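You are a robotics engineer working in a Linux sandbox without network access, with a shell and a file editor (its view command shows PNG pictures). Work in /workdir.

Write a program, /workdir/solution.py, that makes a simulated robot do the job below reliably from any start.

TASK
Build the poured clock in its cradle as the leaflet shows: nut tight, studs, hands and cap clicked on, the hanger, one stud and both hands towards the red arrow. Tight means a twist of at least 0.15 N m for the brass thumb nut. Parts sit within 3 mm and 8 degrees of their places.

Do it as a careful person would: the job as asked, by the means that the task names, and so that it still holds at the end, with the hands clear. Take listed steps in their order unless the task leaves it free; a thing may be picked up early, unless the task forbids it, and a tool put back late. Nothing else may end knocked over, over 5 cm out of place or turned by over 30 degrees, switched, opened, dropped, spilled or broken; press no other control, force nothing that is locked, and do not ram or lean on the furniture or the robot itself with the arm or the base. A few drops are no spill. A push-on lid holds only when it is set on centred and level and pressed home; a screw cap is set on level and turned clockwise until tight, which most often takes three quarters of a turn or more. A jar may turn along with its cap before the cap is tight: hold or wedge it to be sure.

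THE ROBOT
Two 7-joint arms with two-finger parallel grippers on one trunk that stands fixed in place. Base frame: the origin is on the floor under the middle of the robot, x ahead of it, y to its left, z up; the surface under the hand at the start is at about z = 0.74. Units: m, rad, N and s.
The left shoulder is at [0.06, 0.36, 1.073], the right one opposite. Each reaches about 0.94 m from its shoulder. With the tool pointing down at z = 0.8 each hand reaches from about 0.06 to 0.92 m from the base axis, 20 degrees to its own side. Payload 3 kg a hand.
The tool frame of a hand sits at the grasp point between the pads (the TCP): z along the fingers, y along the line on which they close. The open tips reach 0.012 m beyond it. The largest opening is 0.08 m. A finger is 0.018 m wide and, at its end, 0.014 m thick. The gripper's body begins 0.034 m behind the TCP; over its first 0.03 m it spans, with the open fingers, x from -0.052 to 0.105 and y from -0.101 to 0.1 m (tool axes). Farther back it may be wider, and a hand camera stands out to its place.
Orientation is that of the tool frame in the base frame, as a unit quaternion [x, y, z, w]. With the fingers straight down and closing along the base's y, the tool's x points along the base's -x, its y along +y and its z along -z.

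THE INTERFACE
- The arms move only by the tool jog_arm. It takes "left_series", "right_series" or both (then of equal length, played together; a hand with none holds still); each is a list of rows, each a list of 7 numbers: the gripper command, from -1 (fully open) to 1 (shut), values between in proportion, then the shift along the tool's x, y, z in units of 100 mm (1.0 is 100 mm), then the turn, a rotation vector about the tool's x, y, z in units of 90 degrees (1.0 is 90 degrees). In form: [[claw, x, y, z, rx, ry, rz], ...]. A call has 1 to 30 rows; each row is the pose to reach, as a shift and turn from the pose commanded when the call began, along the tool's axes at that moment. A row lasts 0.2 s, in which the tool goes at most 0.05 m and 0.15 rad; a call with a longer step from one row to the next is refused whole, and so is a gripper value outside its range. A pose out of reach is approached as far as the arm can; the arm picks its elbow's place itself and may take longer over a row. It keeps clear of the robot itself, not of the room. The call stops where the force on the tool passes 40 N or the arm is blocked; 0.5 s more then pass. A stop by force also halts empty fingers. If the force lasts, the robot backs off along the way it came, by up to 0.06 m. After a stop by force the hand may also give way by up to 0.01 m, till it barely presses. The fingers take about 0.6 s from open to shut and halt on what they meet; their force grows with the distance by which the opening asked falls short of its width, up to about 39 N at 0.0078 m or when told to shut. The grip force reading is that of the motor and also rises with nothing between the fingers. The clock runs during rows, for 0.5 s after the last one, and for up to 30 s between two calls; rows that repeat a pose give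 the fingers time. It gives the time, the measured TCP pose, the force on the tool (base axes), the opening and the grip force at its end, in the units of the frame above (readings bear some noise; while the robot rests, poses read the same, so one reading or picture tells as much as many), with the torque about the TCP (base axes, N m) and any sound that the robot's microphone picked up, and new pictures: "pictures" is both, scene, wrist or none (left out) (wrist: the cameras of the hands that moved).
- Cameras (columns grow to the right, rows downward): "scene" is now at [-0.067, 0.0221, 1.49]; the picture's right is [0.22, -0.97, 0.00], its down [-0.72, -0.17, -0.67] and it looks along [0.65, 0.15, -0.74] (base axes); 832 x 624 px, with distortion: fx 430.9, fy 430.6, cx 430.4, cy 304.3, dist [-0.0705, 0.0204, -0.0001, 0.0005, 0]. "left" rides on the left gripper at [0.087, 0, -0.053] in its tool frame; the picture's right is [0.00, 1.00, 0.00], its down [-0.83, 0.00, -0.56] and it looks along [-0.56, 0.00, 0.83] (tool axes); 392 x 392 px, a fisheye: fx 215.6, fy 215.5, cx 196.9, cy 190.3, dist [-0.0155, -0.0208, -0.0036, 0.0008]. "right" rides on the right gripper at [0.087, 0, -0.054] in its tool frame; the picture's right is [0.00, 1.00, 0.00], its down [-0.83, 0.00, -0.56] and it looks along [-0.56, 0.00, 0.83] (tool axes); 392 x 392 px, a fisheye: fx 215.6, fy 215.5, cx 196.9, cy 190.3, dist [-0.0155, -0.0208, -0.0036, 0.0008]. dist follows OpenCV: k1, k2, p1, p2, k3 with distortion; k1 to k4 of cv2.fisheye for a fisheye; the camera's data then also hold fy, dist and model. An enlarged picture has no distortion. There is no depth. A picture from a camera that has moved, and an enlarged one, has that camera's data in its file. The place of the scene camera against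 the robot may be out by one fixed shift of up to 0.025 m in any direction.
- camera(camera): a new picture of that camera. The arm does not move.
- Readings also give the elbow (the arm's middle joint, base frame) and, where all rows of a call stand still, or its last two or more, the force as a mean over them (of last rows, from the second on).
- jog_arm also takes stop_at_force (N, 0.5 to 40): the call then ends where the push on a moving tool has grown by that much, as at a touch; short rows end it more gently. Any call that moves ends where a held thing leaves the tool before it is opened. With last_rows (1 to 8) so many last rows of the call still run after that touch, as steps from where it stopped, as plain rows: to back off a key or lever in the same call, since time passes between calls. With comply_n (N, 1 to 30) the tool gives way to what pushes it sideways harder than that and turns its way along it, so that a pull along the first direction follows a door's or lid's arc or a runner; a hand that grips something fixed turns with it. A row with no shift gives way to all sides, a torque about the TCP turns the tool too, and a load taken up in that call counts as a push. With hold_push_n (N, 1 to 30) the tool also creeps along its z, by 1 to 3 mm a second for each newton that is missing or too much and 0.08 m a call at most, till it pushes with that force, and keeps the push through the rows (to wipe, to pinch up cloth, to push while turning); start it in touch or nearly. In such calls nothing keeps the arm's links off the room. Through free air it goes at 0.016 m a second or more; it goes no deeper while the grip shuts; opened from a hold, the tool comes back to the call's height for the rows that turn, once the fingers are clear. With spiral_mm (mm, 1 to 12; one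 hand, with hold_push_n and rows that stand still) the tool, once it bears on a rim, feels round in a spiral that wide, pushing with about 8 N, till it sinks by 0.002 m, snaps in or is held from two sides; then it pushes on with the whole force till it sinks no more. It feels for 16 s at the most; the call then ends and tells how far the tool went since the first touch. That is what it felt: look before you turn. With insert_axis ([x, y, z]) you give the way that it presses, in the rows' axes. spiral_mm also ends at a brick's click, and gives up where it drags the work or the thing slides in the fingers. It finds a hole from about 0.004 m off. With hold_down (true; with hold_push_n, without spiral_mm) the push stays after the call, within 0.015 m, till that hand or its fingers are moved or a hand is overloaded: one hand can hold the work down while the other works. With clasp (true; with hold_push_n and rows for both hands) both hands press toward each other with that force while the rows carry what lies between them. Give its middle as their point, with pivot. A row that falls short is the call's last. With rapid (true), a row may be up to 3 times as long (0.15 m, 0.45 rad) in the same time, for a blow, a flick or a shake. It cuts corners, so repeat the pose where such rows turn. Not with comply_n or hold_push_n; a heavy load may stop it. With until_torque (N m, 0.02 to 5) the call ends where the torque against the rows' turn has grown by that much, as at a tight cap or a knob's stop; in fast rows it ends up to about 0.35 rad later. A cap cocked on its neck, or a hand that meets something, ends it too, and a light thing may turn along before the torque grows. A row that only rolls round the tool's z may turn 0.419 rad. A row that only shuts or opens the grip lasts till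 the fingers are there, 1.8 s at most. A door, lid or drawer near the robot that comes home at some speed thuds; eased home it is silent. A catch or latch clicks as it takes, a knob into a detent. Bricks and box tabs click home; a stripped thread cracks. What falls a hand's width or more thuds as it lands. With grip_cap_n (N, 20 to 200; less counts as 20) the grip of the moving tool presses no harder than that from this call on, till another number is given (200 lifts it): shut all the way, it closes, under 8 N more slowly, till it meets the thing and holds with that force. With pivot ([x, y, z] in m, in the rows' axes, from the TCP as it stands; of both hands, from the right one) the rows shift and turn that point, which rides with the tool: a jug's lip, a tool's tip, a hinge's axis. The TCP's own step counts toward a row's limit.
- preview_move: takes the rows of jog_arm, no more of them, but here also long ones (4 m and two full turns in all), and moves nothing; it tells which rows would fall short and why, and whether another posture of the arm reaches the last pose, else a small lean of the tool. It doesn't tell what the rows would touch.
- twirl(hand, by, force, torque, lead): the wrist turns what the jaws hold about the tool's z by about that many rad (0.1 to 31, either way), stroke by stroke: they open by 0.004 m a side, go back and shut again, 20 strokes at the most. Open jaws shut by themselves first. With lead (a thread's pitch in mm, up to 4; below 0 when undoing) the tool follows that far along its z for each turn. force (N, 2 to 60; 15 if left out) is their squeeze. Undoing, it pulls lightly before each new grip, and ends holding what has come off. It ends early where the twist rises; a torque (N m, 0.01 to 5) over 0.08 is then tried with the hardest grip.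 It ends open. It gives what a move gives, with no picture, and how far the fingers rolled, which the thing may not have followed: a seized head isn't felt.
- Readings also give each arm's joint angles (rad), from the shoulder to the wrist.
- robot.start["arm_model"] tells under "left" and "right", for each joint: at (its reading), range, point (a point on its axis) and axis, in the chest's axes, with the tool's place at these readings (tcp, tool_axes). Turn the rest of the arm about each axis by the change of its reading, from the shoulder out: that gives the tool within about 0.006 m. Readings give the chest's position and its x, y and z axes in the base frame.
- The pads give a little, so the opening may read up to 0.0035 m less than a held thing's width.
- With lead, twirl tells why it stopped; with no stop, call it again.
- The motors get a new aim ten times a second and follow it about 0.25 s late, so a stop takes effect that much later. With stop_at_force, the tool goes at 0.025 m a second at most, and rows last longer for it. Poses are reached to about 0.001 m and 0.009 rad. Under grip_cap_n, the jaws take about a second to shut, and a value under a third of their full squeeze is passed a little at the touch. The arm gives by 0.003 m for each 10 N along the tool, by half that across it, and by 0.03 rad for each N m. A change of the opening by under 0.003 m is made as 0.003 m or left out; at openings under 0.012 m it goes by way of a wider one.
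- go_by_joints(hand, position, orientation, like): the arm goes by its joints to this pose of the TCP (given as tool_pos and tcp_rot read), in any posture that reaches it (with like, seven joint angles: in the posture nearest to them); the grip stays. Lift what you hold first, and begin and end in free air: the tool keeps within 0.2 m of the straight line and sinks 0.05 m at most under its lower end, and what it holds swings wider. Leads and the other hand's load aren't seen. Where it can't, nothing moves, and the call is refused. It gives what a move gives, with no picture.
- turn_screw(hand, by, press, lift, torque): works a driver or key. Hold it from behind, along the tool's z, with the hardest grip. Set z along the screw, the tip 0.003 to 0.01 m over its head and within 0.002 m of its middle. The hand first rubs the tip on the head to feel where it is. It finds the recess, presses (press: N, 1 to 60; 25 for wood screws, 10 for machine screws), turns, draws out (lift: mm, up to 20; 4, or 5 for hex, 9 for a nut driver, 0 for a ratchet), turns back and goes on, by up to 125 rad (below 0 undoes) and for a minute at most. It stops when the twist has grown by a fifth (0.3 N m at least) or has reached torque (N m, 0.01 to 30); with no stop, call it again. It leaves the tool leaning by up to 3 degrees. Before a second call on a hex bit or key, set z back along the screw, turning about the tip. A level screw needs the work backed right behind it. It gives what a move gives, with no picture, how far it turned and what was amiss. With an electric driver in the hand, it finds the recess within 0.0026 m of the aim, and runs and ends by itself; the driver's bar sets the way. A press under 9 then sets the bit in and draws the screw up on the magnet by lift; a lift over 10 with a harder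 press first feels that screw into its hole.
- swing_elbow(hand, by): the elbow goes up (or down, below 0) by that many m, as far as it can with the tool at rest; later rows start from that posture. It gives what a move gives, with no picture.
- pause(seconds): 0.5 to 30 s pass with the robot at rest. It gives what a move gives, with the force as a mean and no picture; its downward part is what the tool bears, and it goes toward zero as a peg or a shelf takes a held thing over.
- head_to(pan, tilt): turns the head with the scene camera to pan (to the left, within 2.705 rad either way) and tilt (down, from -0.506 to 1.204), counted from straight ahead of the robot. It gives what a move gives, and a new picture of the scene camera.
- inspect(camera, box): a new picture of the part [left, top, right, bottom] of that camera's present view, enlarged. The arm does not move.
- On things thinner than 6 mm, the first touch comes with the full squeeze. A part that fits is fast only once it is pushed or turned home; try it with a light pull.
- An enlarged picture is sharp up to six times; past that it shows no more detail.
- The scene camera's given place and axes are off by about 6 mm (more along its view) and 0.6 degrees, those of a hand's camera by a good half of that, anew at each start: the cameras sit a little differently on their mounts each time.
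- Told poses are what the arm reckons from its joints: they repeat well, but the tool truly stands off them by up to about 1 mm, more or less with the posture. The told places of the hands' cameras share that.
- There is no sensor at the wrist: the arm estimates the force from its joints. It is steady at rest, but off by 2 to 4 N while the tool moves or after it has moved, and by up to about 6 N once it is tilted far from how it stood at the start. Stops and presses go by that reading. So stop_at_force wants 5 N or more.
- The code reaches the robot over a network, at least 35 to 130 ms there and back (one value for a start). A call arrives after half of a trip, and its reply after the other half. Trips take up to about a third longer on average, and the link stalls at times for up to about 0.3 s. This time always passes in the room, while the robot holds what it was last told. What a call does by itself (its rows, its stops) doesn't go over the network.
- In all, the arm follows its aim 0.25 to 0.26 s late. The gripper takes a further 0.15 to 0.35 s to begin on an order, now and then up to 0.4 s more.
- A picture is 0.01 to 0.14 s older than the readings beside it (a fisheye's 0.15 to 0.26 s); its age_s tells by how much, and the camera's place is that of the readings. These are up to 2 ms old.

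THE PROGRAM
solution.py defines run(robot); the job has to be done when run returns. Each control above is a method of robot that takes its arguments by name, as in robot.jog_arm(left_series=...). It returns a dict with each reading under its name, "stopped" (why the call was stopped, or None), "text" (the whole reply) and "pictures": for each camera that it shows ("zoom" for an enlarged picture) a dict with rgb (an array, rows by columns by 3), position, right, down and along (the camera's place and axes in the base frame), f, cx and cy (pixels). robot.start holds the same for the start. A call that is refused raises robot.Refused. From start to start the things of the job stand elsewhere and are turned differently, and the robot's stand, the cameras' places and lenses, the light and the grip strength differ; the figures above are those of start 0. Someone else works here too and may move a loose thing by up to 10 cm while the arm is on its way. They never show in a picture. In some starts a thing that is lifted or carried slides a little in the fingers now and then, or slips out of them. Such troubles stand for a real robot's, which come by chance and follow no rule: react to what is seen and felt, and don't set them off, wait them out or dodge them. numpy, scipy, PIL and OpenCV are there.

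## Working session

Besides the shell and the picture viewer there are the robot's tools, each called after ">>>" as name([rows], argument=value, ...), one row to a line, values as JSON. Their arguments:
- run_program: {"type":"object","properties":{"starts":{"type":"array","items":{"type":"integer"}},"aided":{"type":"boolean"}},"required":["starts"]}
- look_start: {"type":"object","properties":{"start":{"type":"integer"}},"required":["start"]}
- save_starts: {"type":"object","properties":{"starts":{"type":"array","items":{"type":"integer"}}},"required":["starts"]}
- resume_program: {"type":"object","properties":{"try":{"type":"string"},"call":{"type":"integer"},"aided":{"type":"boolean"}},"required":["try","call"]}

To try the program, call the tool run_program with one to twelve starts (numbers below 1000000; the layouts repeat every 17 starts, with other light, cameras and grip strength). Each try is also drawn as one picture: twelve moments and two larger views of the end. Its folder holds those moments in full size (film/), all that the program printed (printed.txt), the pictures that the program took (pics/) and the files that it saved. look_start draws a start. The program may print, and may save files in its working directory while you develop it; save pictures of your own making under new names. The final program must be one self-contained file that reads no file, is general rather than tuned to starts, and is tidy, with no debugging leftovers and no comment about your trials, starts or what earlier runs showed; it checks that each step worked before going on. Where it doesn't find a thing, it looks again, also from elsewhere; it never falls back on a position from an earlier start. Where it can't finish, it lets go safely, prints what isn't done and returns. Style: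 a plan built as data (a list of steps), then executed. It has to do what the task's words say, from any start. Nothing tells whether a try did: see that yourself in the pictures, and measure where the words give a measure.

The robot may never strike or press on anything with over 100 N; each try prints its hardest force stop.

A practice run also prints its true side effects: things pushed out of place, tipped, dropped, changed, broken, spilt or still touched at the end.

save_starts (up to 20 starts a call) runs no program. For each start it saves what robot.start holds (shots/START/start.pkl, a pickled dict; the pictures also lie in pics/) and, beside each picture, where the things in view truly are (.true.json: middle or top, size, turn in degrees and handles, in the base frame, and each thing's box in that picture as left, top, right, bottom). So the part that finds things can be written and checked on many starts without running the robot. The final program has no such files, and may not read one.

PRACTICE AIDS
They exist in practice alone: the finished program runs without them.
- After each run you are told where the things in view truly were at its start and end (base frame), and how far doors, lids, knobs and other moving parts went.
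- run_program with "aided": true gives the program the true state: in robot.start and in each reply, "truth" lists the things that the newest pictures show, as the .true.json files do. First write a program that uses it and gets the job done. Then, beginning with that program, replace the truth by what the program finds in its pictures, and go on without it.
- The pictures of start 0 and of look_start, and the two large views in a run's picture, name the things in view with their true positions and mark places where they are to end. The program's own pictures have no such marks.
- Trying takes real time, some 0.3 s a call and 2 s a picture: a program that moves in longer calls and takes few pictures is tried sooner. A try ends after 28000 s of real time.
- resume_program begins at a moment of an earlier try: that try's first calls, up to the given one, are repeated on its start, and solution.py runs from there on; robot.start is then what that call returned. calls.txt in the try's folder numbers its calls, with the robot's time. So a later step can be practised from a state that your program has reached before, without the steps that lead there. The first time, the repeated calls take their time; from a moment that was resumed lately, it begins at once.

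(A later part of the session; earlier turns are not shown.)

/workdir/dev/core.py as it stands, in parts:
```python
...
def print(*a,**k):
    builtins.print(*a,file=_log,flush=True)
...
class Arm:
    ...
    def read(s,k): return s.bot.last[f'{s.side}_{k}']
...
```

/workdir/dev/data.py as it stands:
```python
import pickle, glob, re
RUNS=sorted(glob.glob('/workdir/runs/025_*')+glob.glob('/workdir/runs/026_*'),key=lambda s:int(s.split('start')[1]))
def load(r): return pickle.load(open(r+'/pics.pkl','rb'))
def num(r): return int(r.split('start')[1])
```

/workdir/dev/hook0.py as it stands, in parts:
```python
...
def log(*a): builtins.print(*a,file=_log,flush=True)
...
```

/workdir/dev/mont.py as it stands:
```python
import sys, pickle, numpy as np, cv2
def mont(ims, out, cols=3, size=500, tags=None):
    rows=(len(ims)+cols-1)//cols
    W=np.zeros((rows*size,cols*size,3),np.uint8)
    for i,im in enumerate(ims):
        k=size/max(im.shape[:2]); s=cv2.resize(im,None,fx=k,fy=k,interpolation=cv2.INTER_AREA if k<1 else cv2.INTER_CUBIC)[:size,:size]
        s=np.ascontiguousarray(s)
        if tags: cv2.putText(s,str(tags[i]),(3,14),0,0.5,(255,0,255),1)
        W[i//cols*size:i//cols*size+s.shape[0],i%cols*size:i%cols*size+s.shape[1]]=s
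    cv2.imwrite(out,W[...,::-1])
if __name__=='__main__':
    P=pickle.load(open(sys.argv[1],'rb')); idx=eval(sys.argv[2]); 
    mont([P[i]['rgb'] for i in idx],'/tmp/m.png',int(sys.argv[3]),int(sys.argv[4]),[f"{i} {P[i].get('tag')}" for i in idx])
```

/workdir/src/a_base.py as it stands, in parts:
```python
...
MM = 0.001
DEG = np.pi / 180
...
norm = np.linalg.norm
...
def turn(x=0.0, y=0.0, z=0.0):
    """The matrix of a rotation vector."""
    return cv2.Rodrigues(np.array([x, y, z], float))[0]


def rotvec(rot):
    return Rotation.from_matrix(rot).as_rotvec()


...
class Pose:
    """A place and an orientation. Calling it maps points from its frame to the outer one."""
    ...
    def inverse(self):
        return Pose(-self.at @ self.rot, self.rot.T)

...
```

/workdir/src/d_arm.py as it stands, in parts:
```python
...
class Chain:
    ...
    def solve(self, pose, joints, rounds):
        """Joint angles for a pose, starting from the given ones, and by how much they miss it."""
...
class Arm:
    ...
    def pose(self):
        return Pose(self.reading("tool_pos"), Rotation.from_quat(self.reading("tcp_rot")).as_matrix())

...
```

View /tmp/m.png

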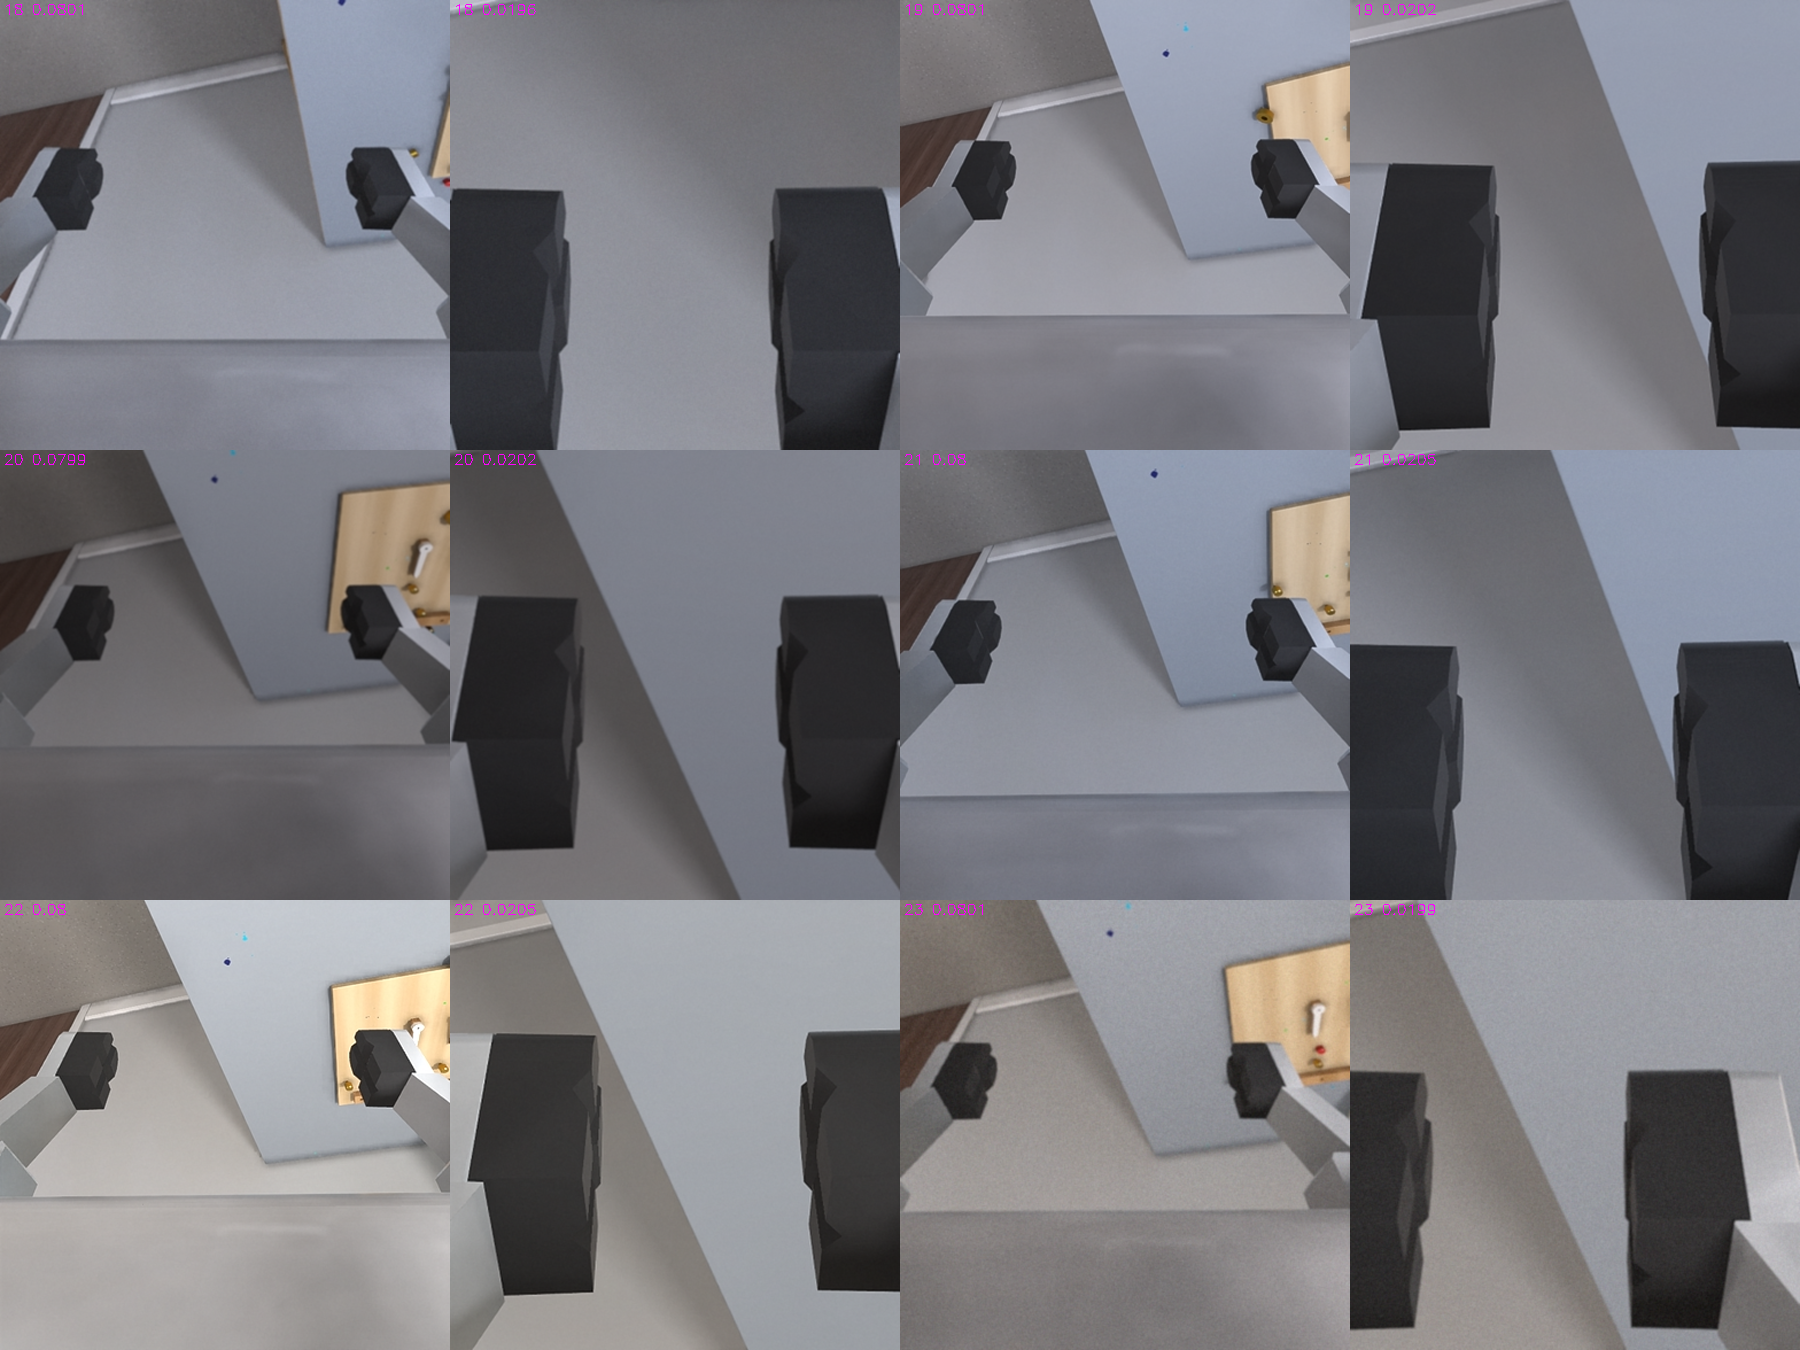

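```bash
cd /workdir/dev; python3 -c "
from data import *; from mont import mont
ims=[];tags=[]
for r in RUNS:
    P=load(r)
    for i,p in enumerate(P):
        t=p.get('thing')
        if t and p['tag'] in('stud','nut','cap') and (t['tilt']>0 or t['centre'][2]<0.752) and i%2==0: ims.append(p['rgb'][40:352,40:352]); tags.append(f'{num(r)} {i} t{t[\"tilt\"]} z{t[\"centre\"][2]}')
print(len(ims))
mont(ims,'/tmp/m.png',6,280,tags)
"
```

```text
22
```

View /tmp/m.png

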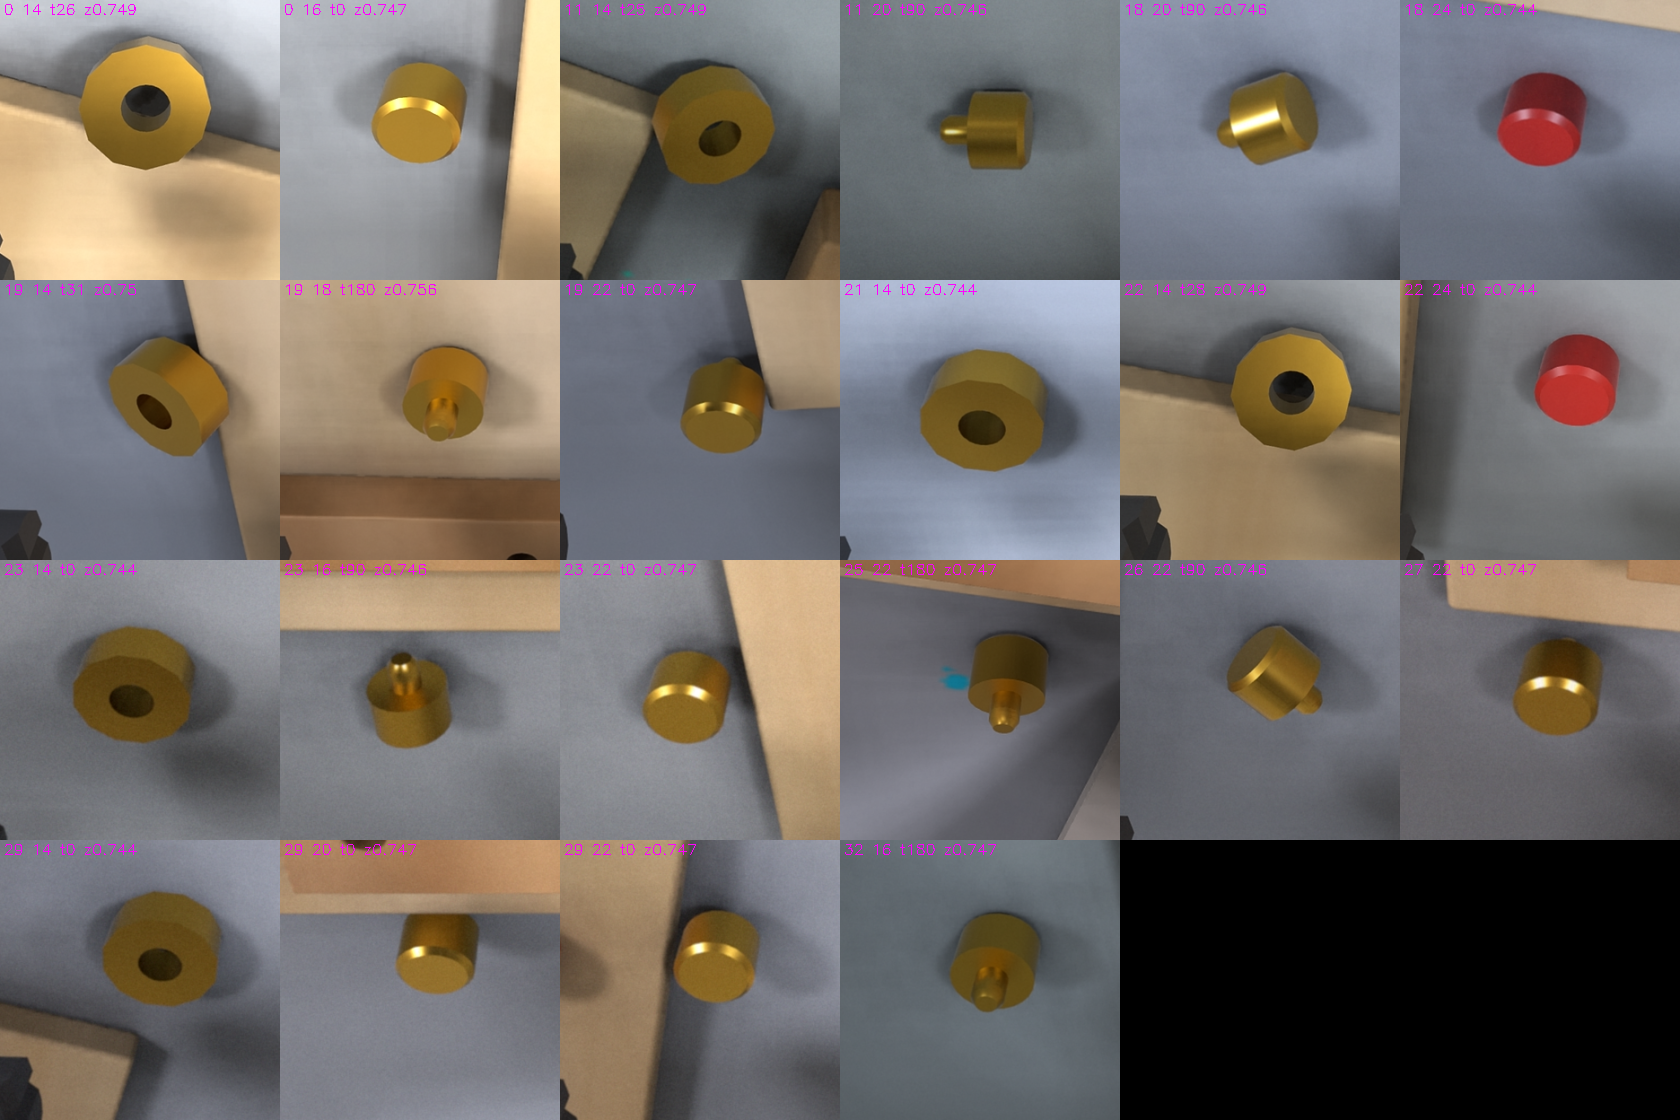

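```bash
cd /workdir/src; cat > b_vision.py <<'EOF'


# ---------------------------------------------------------------- measuring in pictures

CUES = {  # each is high on one kind of surface, whatever the light
    "brass": lambda r, g, b: 1 - b / np.maximum(r, g),
    "red": lambda r, g, b: 1 - g / r,
    "white": lambda r, g, b: np.log(np.minimum(r, b)),
    "dark": lambda r, g, b: -0.5 * np.log(r + g + b),
    "blue": lambda r, g, b: np.minimum((b - r) / (b + r), 0.3),
    "hole": lambda r, g, b: -0.5 * np.log(b),
}
Outline = namedtuple("Outline", "points normals cues")
Fit = namedtuple("Fit", "pose support")


class View:
    """An enlarged picture and its camera. Solids in `covers` hide what lies behind them."""

    def __init__(self, picture):
        self.camera = Pose(picture["position"], np.array([picture["right"], picture["down"], picture["along"]]).T)
        self.focal, self.middle = picture["f"], np.array([picture["cx"], picture["cy"]])
        self.rgb = cv2.GaussianBlur(picture["rgb"].astype(np.float32), (0, 0), 0.8) + 2
        self.covers, self.maps = [], {}

    def project(self, points):
        local = (points - self.camera.at) @ self.camera.rot
        return self.middle + self.focal * local[..., :2] / np.maximum(local[..., 2:], MM)

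    def ray(self, pixel):
        return self.camera.rot @ np.r_[(pixel - self.middle) / self.focal, 1]

    def hit(self, pixel, height):
        ray = self.ray(pixel)
        return self.camera.at + ray * (height - self.camera.at[2]) / ray[2]

    def pixel_size(self, point):
        return self.camera.inverse(point)[2] / self.focal

    def sample(self, cue, pixels):
        if cue not in self.maps:
            self.maps[cue] = CUES[cue](*cv2.split(self.rgb))
        return cv2.remap(self.maps[cue], pixels.astype(np.float32), None, cv2.INTER_LINEAR,
                         borderMode=cv2.BORDER_REPLICATE)

    def rim(self, solid):
        """The corners of a convex solid that make its silhouette, in order."""
        return solid[cv2.convexHull(self.project(solid).astype(np.float32), returnPoints=False)[:, 0]]

    def behind(self, solid, pixels, margin):
        corners = self.project(self.rim(solid))
        sides = np.roll(corners, -1, 0) - corners
        outward = sides[:, ::-1] * [1, -1] / (norm(sides, axis=1, keepdims=True) + 1e-9)
        return (pixels @ outward.T - (corners * outward).sum(1)).max(1) < margin

    def outline(self, shape, pose, spacing=4):
        """Points on the visible edges of a shape: convex solids, each with its cue, the front ones last."""
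        solids = [(cue, pose(solid)) for cue, solid in shape]
        found = []
        for index, (cue, solid) in enumerate(solids):
            if cue is None:
                continue
            ring = self.rim(solid) if len(solid) > 2 else solid
            ring = np.vstack([ring, ring[:1]]) if len(solid) > 2 else ring
            sides = np.diff(self.project(ring), axis=0)
            way = np.r_[0, np.cumsum(norm(sides, axis=1))]
            marks = np.arange(spacing / 2, min(way[-1], 4000), spacing)
            points = np.array([np.interp(marks, way, column) for column in ring.T]).T
            normals = sides[np.searchsorted(way, marks) - 1, ::-1] * [1, -1]
            pixels = self.project(points)
            seen = ((pixels > 4) & (pixels < np.array(self.rgb.shape[1::-1]) - 5)).all(1)
            for other, (other_cue, cover) in enumerate(solids + [(None, cover) for cover in self.covers]):
                if len(cover) > 2 and (other > index or other < index and other_cue == cue):
                    seen &= ~self.behind(cover, pixels, 2)
            found.append((points[seen], normals[seen] / norm(normals[seen], axis=1, keepdims=True), [cue] * seen.sum()))
        return Outline(*(np.concatenate(column) for column in zip(*found)))

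    def across(self, outline, pixels, offsets):
        """The cues at offsets along the normals of an outline whose points lie at these pixels."""
        spots = pixels[:, None] + offsets * outline.normals[:, None] if offsets.ndim > 1 else None
        values = np.zeros(spots.shape[:2])
        for cue in set(outline.cues):
            values[outline.cues == cue] = self.sample(cue, spots[outline.cues == cue])
        return values
EOF
echo
```

```text
(no output)
```

```bash
cd /workdir/src; cat > b_vision.py <<'EOF'


# ---------------------------------------------------------------- measuring in pictures

CUES = {  # each is high on one kind of surface, whatever the light
    "brass": lambda r, g, b: 1 - b / np.maximum(r, g),
    "red": lambda r, g, b: 1 - g / r,
    "white": lambda r, g, b: np.log(np.minimum(r, b)),
    "dark": lambda r, g, b: -0.5 * np.log(r + g + b),
    "blue": lambda r, g, b: np.minimum((b - r) / (b + r), 0.3),
    "hole": lambda r, g, b: -0.5 * np.log(b),
}
Outline = namedtuple("Outline", "points normals cues")
Fit = namedtuple("Fit", "pose support")


class View:
    """An enlarged picture and its camera."""

    def __init__(self, picture):
        self.camera = Pose(picture["position"], np.array([picture["right"], picture["down"], picture["along"]]).T)
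        self.focal, self.middle = picture["f"], np.array([picture["cx"], picture["cy"]])
        self.rgb = cv2.GaussianBlur(picture["rgb"].astype(np.float32), (0, 0), 0.8) + 2
        self.maps = {}

    def project(self, points):
        local = (points - self.camera.at) @ self.camera.rot
        return self.middle + self.focal * local[..., :2] / np.maximum(local[..., 2:], MM)

    def hit(self, pixel, height):
        """Where the ray of a pixel comes to this height."""
        ray = self.camera.rot @ np.r_[(pixel - self.middle) / self.focal, 1]
        return self.camera.at + ray * (height - self.camera.at[2]) / ray[2]

    def pixel_size(self, point):
        return self.camera.inverse(point)[2] / self.focal

    def rim(self, solid):
        """The corners of a convex solid that make its silhouette, in order and closed."""
        order = cv2.convexHull(self.project(solid).astype(np.float32), returnPoints=False)[:, 0]
        return solid[np.r_[order, order[0]]]

    def blank(self, solids):
        """Rules out what these convex solids hide."""
        for solid in solids:
            cv2.fillConvexPoly(self.rgb, self.project(self.rim(solid)).round().astype(np.int32), (np.nan,) * 3)
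        self.maps = {}

    def outline(self, shape, pose, spacing=4):
        """Points along the edges of a shape: convex solids (or bare edges) with their cues, front ones last."""
        rims = [self.rim(pose(solid)) if len(solid) > 2 else pose(solid) for _, solid in shape]
        corners = [self.project(rim) for rim in rims]
        sides = [np.diff(ring, axis=0) for ring in corners]
        outward = [side[:, ::-1] * [1, -1] / (norm(side, axis=1, keepdims=True) + 1e-9) for side in sides]
        found = []
        for index, (cue, _) in enumerate(shape):
            way = np.r_[0, np.cumsum(norm(sides[index], axis=1))]
            marks = np.arange(spacing / 2, min(way[-1], 4000) if cue else 0, spacing)
            points = np.array([np.interp(marks, way, column) for column in rims[index].T]).T
            seen = np.ones(len(marks), bool)
            for other, (other_cue, solid) in enumerate(shape):
                if len(solid) > 2 and (other > index or other < index and other_cue == cue):
                    beyond = self.project(points) @ outward[other].T - (corners[other][1:] * outward[other]).sum(1)
                    seen &= beyond.max(1) > 1.5
            normals = outward[index][np.searchsorted(way, marks[seen]) - 1]
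            found.append((points[seen], normals, np.full(len(normals), cue or "")))
        return Outline(*(np.concatenate(column) for column in zip(*found)))

    def contrast(self, outline, pixels, gap):
        """The cue inside less the cue outside, at a row of pixels for each point. NaN where hidden."""
        values = np.zeros(pixels.shape[:2])
        for cue in set(outline.cues):
            if cue not in self.maps:
                self.maps[cue] = CUES[cue](*cv2.split(self.rgb))
            own = outline.cues == cue
            for sign in (1, -1):
                spots = (pixels[own] - sign * gap * outline.normals[own, None]).astype(np.float32)
                values[own] += sign * cv2.remap(self.maps[cue], spots, None, cv2.INTER_LINEAR, borderValue=np.nan)
        return values

    def edges(self, outline, reach):
        """For each point of an outline, how far out the best edge lies (pixels) and how clear it is."""
        offsets = np.arange(-reach - 1, reach + 2)
        pixels = self.project(outline.points)[:, None] + offsets[:, None] * outline.normals[:, None]
        profile = self.contrast(outline, pixels, 1.5)
        visible = np.isfinite(profile[:, reach - 1:reach + 4]).all(1)
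        profile = np.nan_to_num(profile)
        best = (profile * (1 - 0.6 * (offsets / (reach + 1)) ** 2))[:, 1:-1].argmax(1) + 1
        before, peak, after = (profile[np.arange(len(best)), best + step] for step in (-1, 0, 1))
        fraction = np.clip(0.5 * (after - before) / np.maximum(2 * peak - before - after, 1e-6), -1, 1)
        return offsets[best] + fraction, np.clip((peak - 0.02) / 0.06, 0, 1) * visible, visible


def spread(span, step, *axes):
    """A grid of shifts along the given axes."""
    return np.array(list(product(np.arange(-span, span + step / 2, step), repeat=len(axes)))) @ np.array(axes)


def search(view, shape, poses, span, step, axes=np.eye(3)[:2]):
    """Among the poses, each shifted over a grid, the one whose outline shows the most contrast."""
    shifts, results = spread(span, step, *axes), []
    for pose in poses:
        outline = view.outline(shape, pose, 6)
        gap = max(1.5, step / view.pixel_size(pose.at))
        contrast = view.contrast(outline, view.project(outline.points[:, None] + shifts), gap)
        scores = np.clip(np.nan_to_num(contrast), -0.4, 0.4).sum(0) / (len(contrast) + 1)
        results.append((scores.max(), pose + shifts[scores.argmax()]))
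    return max(results, key=lambda result: result[0])[1]


def refine(views, shape, pose, slack, reaches=(2, 2, 1.2, 0.8, 0.6, 0.6), prior=None):
    """Pulls a shape onto the edges in the views.

    slack tells how far the pose may be from the prior: three shifts (mm) and three turns (degrees).
    The support is the share of the visible outline that lies on an edge.
    """
    prior, support = prior or pose, 0.0
    stiffness = np.diag(1 / (np.array(slack) * np.repeat([MM, DEG], 3)) ** 2)
    for reach in reaches:
        matrix = stiffness.copy()
        pull = stiffness @ np.r_[prior.at - pose.at, rotvec(prior.rot @ pose.rot.T)]
        agreed = seen = 0
        for view in views:
            outline, size = view.outline(shape, pose), view.pixel_size(pose.at)
            span = int(max(reach * MM / size, 2.5 * reach, 2)) + 1
            offsets, clear, visible = view.edges(outline, span)
            pixels = view.project(outline.points)
            slopes = np.array([((view.project(outline.points + 1e-5 * axis) - pixels) * outline.normals).sum(1) / 1e-5
                               for axis in np.eye(3)]).T
            slopes = np.hstack([slopes, np.cross(outline.points - pose.at, slopes)])
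            weights = clear / (1 + (offsets / (0.35 * span)) ** 2) ** 2 * 25 / (visible.sum() + 25)
            matrix += slopes.T @ (weights[:, None] * slopes)
            pull += slopes.T @ (weights * offsets)
            agreed += (clear / (1 + (offsets / max(1.2, 0.3 * MM / size)) ** 4)).sum()
            seen += visible.sum()
        step = np.linalg.solve(matrix, pull)
        pose, support = Pose(pose.at + step[:3], turn(*step[3:]) @ pose.rot), agreed / (seen + 5)
    return Fit(pose, support)
EOF
cd ../dev; cat > vis.py <<'EOF'
import numpy as np, cv2, pickle
np.set_printoptions(precision=2, suppress=True, linewidth=200)
src=lambda *n: '\n'.join(open('/workdir/src/'+k).read() for k in n)
from data import *
from mont import mont
def draw(view, shape, pose, rgb, color=(0,255,0), k=2):
    im=cv2.resize(rgb,None,fx=k,fy=k,interpolation=cv2.INTER_CUBIC) if rgb.shape[0]==view.rgb.shape[0] else rgb
    o=view.outline(shape,pose)
    for p in view.project(o.points):
        if abs(p).max()<3000: cv2.circle(im,tuple(((p+0.5)*k-0.5).round().astype(int).tolist()),1,color,-1)
    return im
EOF
cat > t1.py <<'EOF'
from vis import *
exec(src('a_base.py','b_vision.py'))
# back-project pad features
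r=RUNS[6]; P=load(r); p=P[3]; v=View(p)
print(v.camera.at, p['w'])
st=pickle.load(open(r+'/start.pkl','rb'))
for side in ('left','right'):
    tool=Pose(st[side+'_tool_pos'],Rotation.from_quat(st[side+'_tcp_rot']).as_matrix())
    c=st['pictures'][side]; cam=tool.inverse@Pose(c['position'],np.array([c['right'],c['down'],c['along']]).T); print(cam.at*1000, (cam.rot*100), c['f'],c['cx'],c['cy'])
mont([P[3]['rgb'],P[2]['rgb'][100:230,20:150]],'/tmp/m.png',2,900)
EOF
python3 t1.py
```

```text
[ 0.26 -0.48  1.06] 0.0205
[ 87.4   0.7 -53.1] [[  0.17 -82.7  -56.23]
 [100.     0.16   0.06]
 [  0.04 -56.23  82.7 ]] 215.6 196.9 190.3
[ 87.1   -0.43 -53.2 ] [[  0.06 -82.68 -56.25]
 [100.     0.05   0.03]
 [  0.01 -56.25  82.68]] 215.6 196.9 190.3
```

View /tmp/m.png

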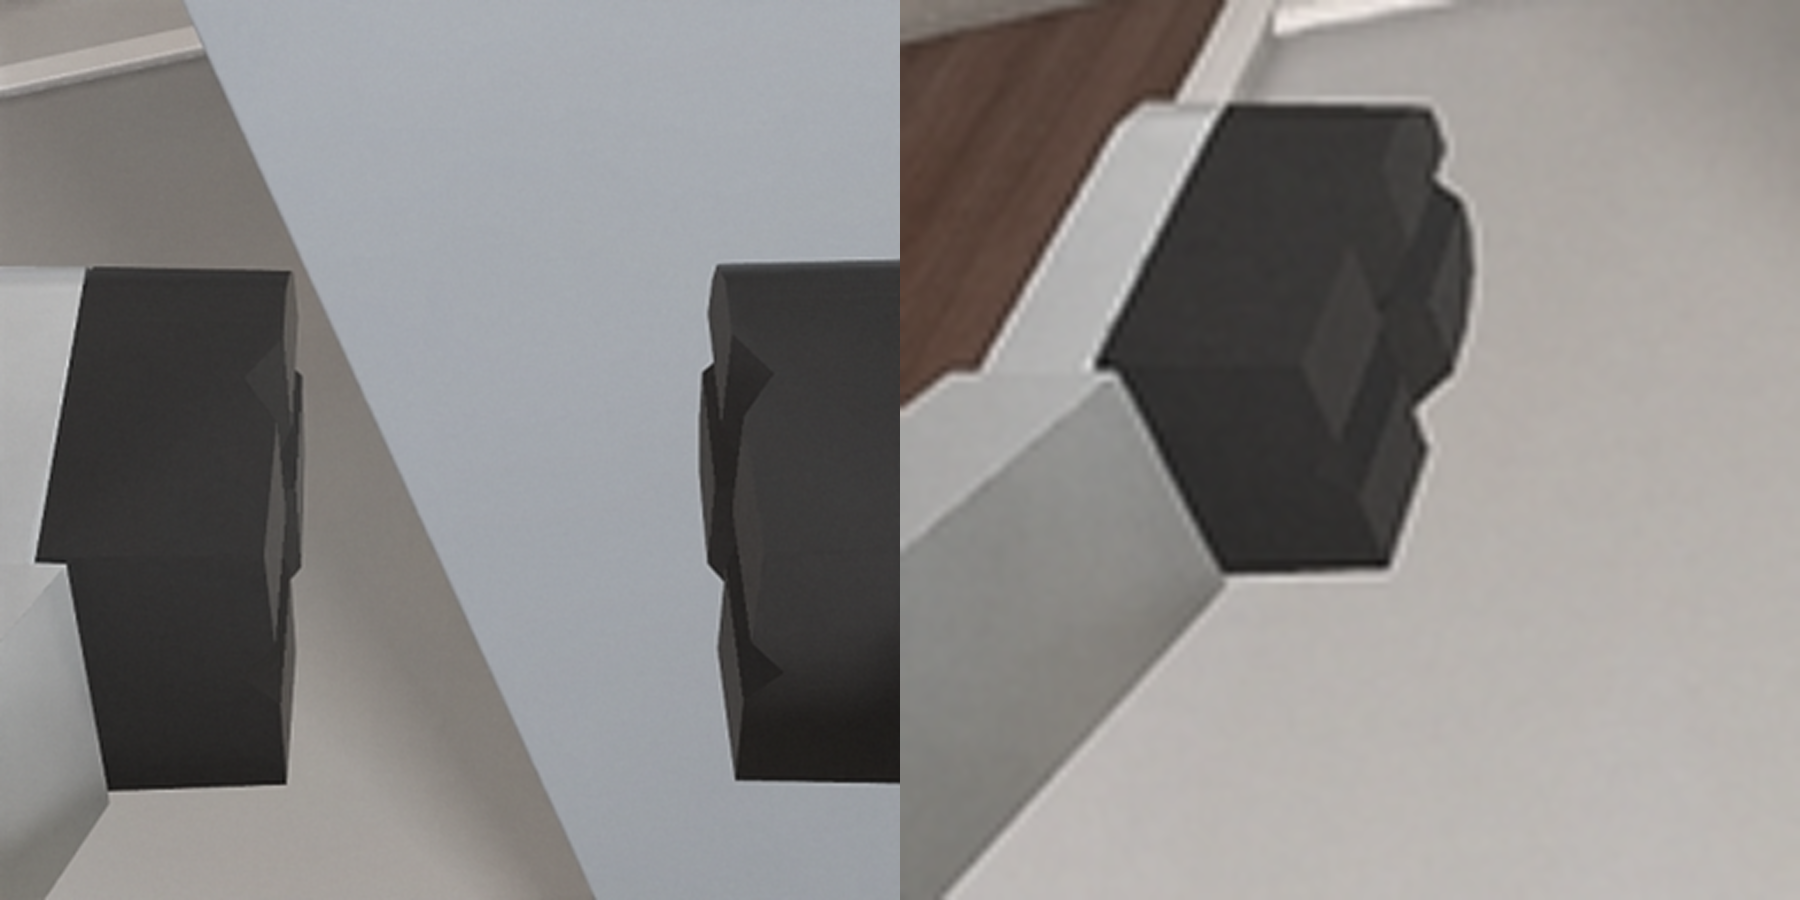

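```bash
cd /workdir/dev; cat > t2.py <<'EOF'
from vis import *
exec(src('a_base.py','b_vision.py'))
def mounts(r):
    st=pickle.load(open(r+'/start.pkl','rb')); out={}
    for side in ('left','right'):
        tool=Pose(st[side+'_tool_pos'],Rotation.from_quat(st[side+'_tcp_rot']).as_matrix())
        c=st['pictures'][side]; out[side]=tool.inverse@View(c).camera
    return out
def pads(c,h=40):
    xt,zt,a0,a1,b0,b1,xb,zb=c
    edges=[[(xt,h+1.5,zt),(xt,h+6.5,zt)],[(9,h+a0,10),(9,h+a1,-4.5)],[(7.5,h+b0,-6),(-7.5,h+b1,-6)],[(xb,h+6,zb),(xb,h+2,zb)]]
    return [('dark',MM*(np.array(e)*[1,s,1])[::s]) for e in edges for s in (1,-1)]
if __name__=='__main__':
    V=[]
    for r in RUNS:
        P=load(r); M=mounts(r)
        for k,side in ((0,'left'),(2,'right')):
            v=View(P[k]); v.camera=M[side]; v2=View(P[k+1]); v2.camera=M[side]; V.append((v,P[k],v2,P[k+1]))
    c=np.array([9,12.,8.5,9,8,8,-9,-6])
    poses=[]
    for v,p,_,_ in V:
        q=search(v,pads(c),[Pose()],0.007,0.001,np.eye(3)); poses.append(refine([v],pads(c),q,(9,9,9,.01,.01,.01)))
    print(np.array([[*f.pose.at*1000,f.support] for f in poses]).T)
    def res(x):
        c=x[:8]; out=[]
        for i,(v,p,v2,p2) in enumerate(V):
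            pose=Pose(x[8+4*i:11+4*i]*MM,turn(*v.camera.rot[:,2]*x[11+4*i]*DEG))
            for (vv,h),O in zip(((v,40),(v2,p2['w']*500)),OBS[i]):
                for (cue,e),obs in zip(pads(c,h),O):
                    a,b=vv.project(pose(e)); n=(b-a)[::-1]*[1,-1]/norm(b-a)
                    out.append((obs-a)@n*vv.pixel_size(np.zeros(3))*1000*(1 if h==40 else 0.3))
        return np.concatenate(out+[[10*(c[0]-9),10*(c[1]-12),10*(c[6]+9)]])
    x=np.r_[c,np.concatenate([[*f.pose.at*1000,0] for f in poses])]
    for it in range(3):
        OBS=[]
        for i,(v,p,v2,p2) in enumerate(V):
            pose=Pose(x[8+4*i:11+4*i]*MM,turn(*v.camera.rot[:,2]*x[11+4*i]*DEG)); OO=[]
            for vv,h in ((v,40),(v2,p2['w']*500)):
                O=[]
                for pc in pads(x[:8],h):
                    o=vv.outline([pc],pose,4 if h==40 else 14); off,cl,vi=vv.edges(o,3 if h==40 else 9); O.append((vv.project(o.points)+off[:,None]*o.normals)[cl>0.9])
                OO.append(O)
            OBS.append(OO)
        s=least_squares(res,x,loss='soft_l1',f_scale=0.1,max_nfev=6); x=s.x; print(x[:8],np.median(abs(s.fun)),s.fun.std())
    X=x[8:].reshape(-1,4); print(X.T, X.mean(0), X.std(0))
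    mont([draw(v,pads(x[:8]),Pose(X[i,:3]*MM),p['rgb'])[200:520] for i,(v,p,_,_) in enumerate(V[:4])],'/tmp/m.png',2,784)
EOF
time python3 t2.py
```

```text
[[ 2.52  7.66 -1.35 -4.87 -1.11  1.54 -5.45  0.28  0.46 -0.84  0.09  1.97 -0.07  2.54 -1.3  -3.08 -2.1  -1.65  1.35 -2.61  2.95  0.4   3.75  3.25  0.87 -1.07 -1.28  3.48]
 [-2.9  -0.54 -4.4  -2.31 -0.16 -0.19 -2.81  1.77 -1.16 -0.69  3.52 -0.05 -0.4   1.67 -0.54 -5.   -0.05  0.42 -2.93  0.67  3.42  1.95  0.85  0.78 -0.5  -0.14  2.13  0.3 ]
 [-1.91 -3.    0.81  3.58  8.38 -2.33  6.98  1.17  0.02  5.08  4.53 -3.14  3.22  3.57 -4.46  2.86  1.3  -1.31  1.48  2.47  0.86  1.1  -4.16 -2.58 -5.59  5.4  -2.25 -3.76]
 [ 0.67  0.65  0.72  0.71  0.73  0.7   0.73  0.7   0.75  0.67  0.76  0.65  0.65  0.67  0.69  0.7   0.75  0.72  0.69  0.76  0.62  0.72  0.67  0.67  0.69  0.7   0.67  0.69]]
[ 9.   12.    8.68  8.88  8.08  7.98 -9.01 -5.71] 0.04813634062050592 0.24271563033516166
[ 9.   12.    8.8   9.02  8.13  8.02 -9.   -5.62] 0.04212329792430287 0.21686771402924523
[ 9.01 12.01  9.22  9.43  8.26  8.15 -9.   -5.42] 0.03637250107068192 0.20622445935253883
[[ 1.63  6.8  -2.31 -5.88 -2.11  0.62 -6.5  -0.67 -0.5  -1.82 -0.87  1.06 -1.    1.61 -2.25 -4.   -3.07 -2.62  0.37 -3.62  2.08 -0.55  2.84  2.36 -0.04 -2.01 -2.23  2.62]
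 [-2.92 -0.53 -4.41 -2.29 -0.15 -0.2  -2.83  1.8  -1.17 -0.65  3.55 -0.05 -0.41  1.7  -0.54 -5.04 -0.05  0.43 -2.97  0.68  3.43  1.97  0.85  0.79 -0.49 -0.13  2.16  0.32]
 [-1.76 -2.82  0.94  3.78  8.54 -2.18  7.14  1.35  0.14  5.32  4.69 -2.9   3.49  3.81 -4.33  3.05  1.44 -1.17  1.63  2.59  1.06  1.23 -4.01 -2.43 -5.47  5.59 -2.08 -3.59]
 [ 0.41 -0.44  0.26 -0.25 -0.05 -0.08  0.03 -0.24  0.04 -0.27 -0.14 -0.54  0.6  -0.55  0.38 -0.03  0.2  -0.03  0.34  0.02  0.46  0.19  0.33 -0.32  0.33 -0.03 -0.28  0.09]] [-0.72 -0.26  0.82  0.02] [2.78 2.05 3.62 0.3 ]
real	0m19.980s
user	0m21.248s
sys	0m0.263s
```

View /tmp/m.png

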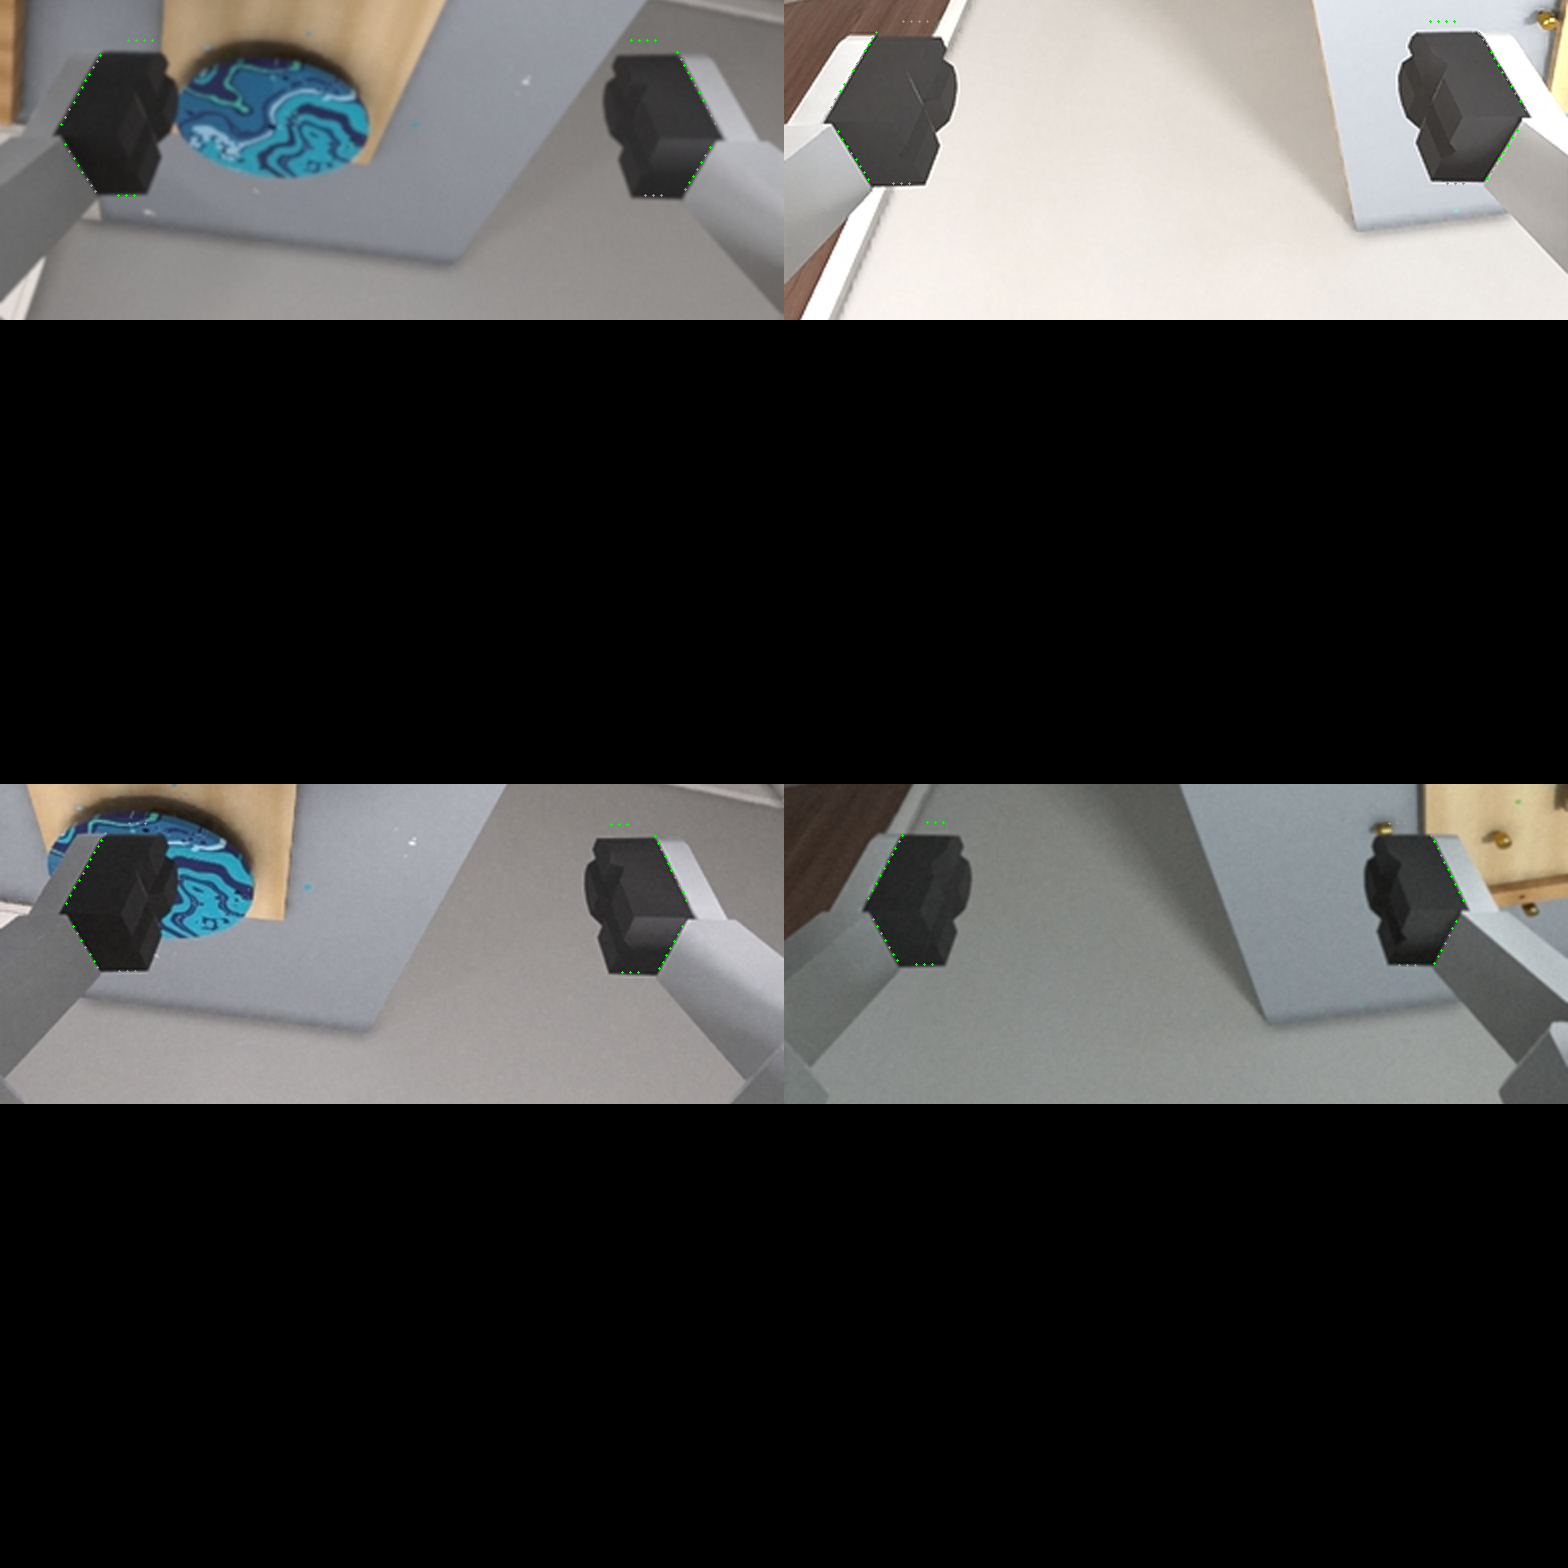

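```bash
cd /workdir/dev; sed -i 's/c=np.array(\[9,12.,8.5,9,8,8,-9,-6\])/c=np.array([8.3,10.,8.5,9,8,8,-8.6,-6])/; s/\[10\*(c\[0\]-9),10\*(c\[1\]-12),10\*(c\[6\]+9)\]/[30*(c[0]-8.3),30*(c[6]+8.7),30*(c[4]-8)]/; s/(9,h+a0,10),(9,h+a1,-4.5)/(8.7,h+a0,9),(8.7,h+a1,-4.5)/; s/(1 if h==40 else 0.3)/(1 if h==40 else 0.1)/' t2.py; python3 t2.py
```

```text
[[ 2.74  7.91 -1.09 -4.68 -0.96  1.79 -5.27  0.52  0.7  -0.6   0.29  2.06  0.08  2.85 -1.07 -2.79 -1.89 -1.41  1.56 -2.41  3.15  0.63  3.97  3.47  1.12 -0.8  -1.02  3.77]
 [-2.9  -0.38 -4.39 -2.27 -0.16 -0.2  -2.82  1.78 -1.16 -0.67  3.52  0.   -0.42  1.69 -0.59 -5.   -0.04  0.43 -2.95  0.67  3.39  1.96  0.83  0.78 -0.49 -0.14  2.13  0.31]
 [-2.03 -3.33  0.74  3.5   8.27 -2.38  6.87  1.1  -0.07  4.99  4.45 -3.33  3.07  3.51 -4.67  2.81  1.21 -1.39  1.37  2.36  0.68  1.   -4.29 -2.69 -5.71  5.34 -2.32 -3.79]
 [ 0.7   0.66  0.78  0.77  0.77  0.77  0.78  0.76  0.76  0.73  0.78  0.68  0.67  0.68  0.73  0.78  0.78  0.76  0.75  0.79  0.66  0.76  0.73  0.75  0.72  0.77  0.73  0.77]]
[ 8.49  9.21  8.74  8.88  8.    7.86 -8.41 -5.99] 0.0317331422814379 0.2563185469428488
[ 8.18  8.97  8.75  8.88  8.    7.86 -8.55 -5.94] 0.029232980659885915 0.14731694125623304
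[ 8.28  9.05  8.74  8.88  8.    7.87 -8.59 -5.93] 0.026050054414558987 0.09730470978988846
[[ 2.74  7.88 -1.15 -4.7  -1.02  1.76 -5.35  0.48  0.66 -0.69  0.21  2.19  0.14  2.72 -1.03 -2.89 -1.98 -1.43  1.53 -2.42  3.17  0.6   3.98  3.46  1.09 -0.93 -1.07  3.74]
 [-2.91 -0.53 -4.39 -2.27 -0.16 -0.19 -2.82  1.78 -1.16 -0.67  3.52 -0.04 -0.4   1.67 -0.55 -4.99 -0.06  0.43 -2.94  0.67  3.4   1.95  0.84  0.78 -0.5  -0.13  2.14  0.31]
 [-2.01 -3.05  0.67  3.49  8.19 -2.42  6.78  1.06 -0.13  4.97  4.36 -3.13  3.18  3.5  -4.54  2.73  1.12 -1.42  1.36  2.32  0.76  0.96 -4.24 -2.68 -5.7   5.23 -2.34 -3.83]
 [ 0.37 -0.44  0.24 -0.19 -0.07 -0.08 -0.01 -0.24  0.04 -0.24 -0.18 -0.47  0.53 -0.51  0.34  0.    0.08 -0.03  0.33  0.02  0.41  0.16  0.31 -0.32  0.24 -0.05 -0.25  0.07]] [ 0.42 -0.26  0.54  0.  ] [2.76 2.03 3.58 0.27]
```

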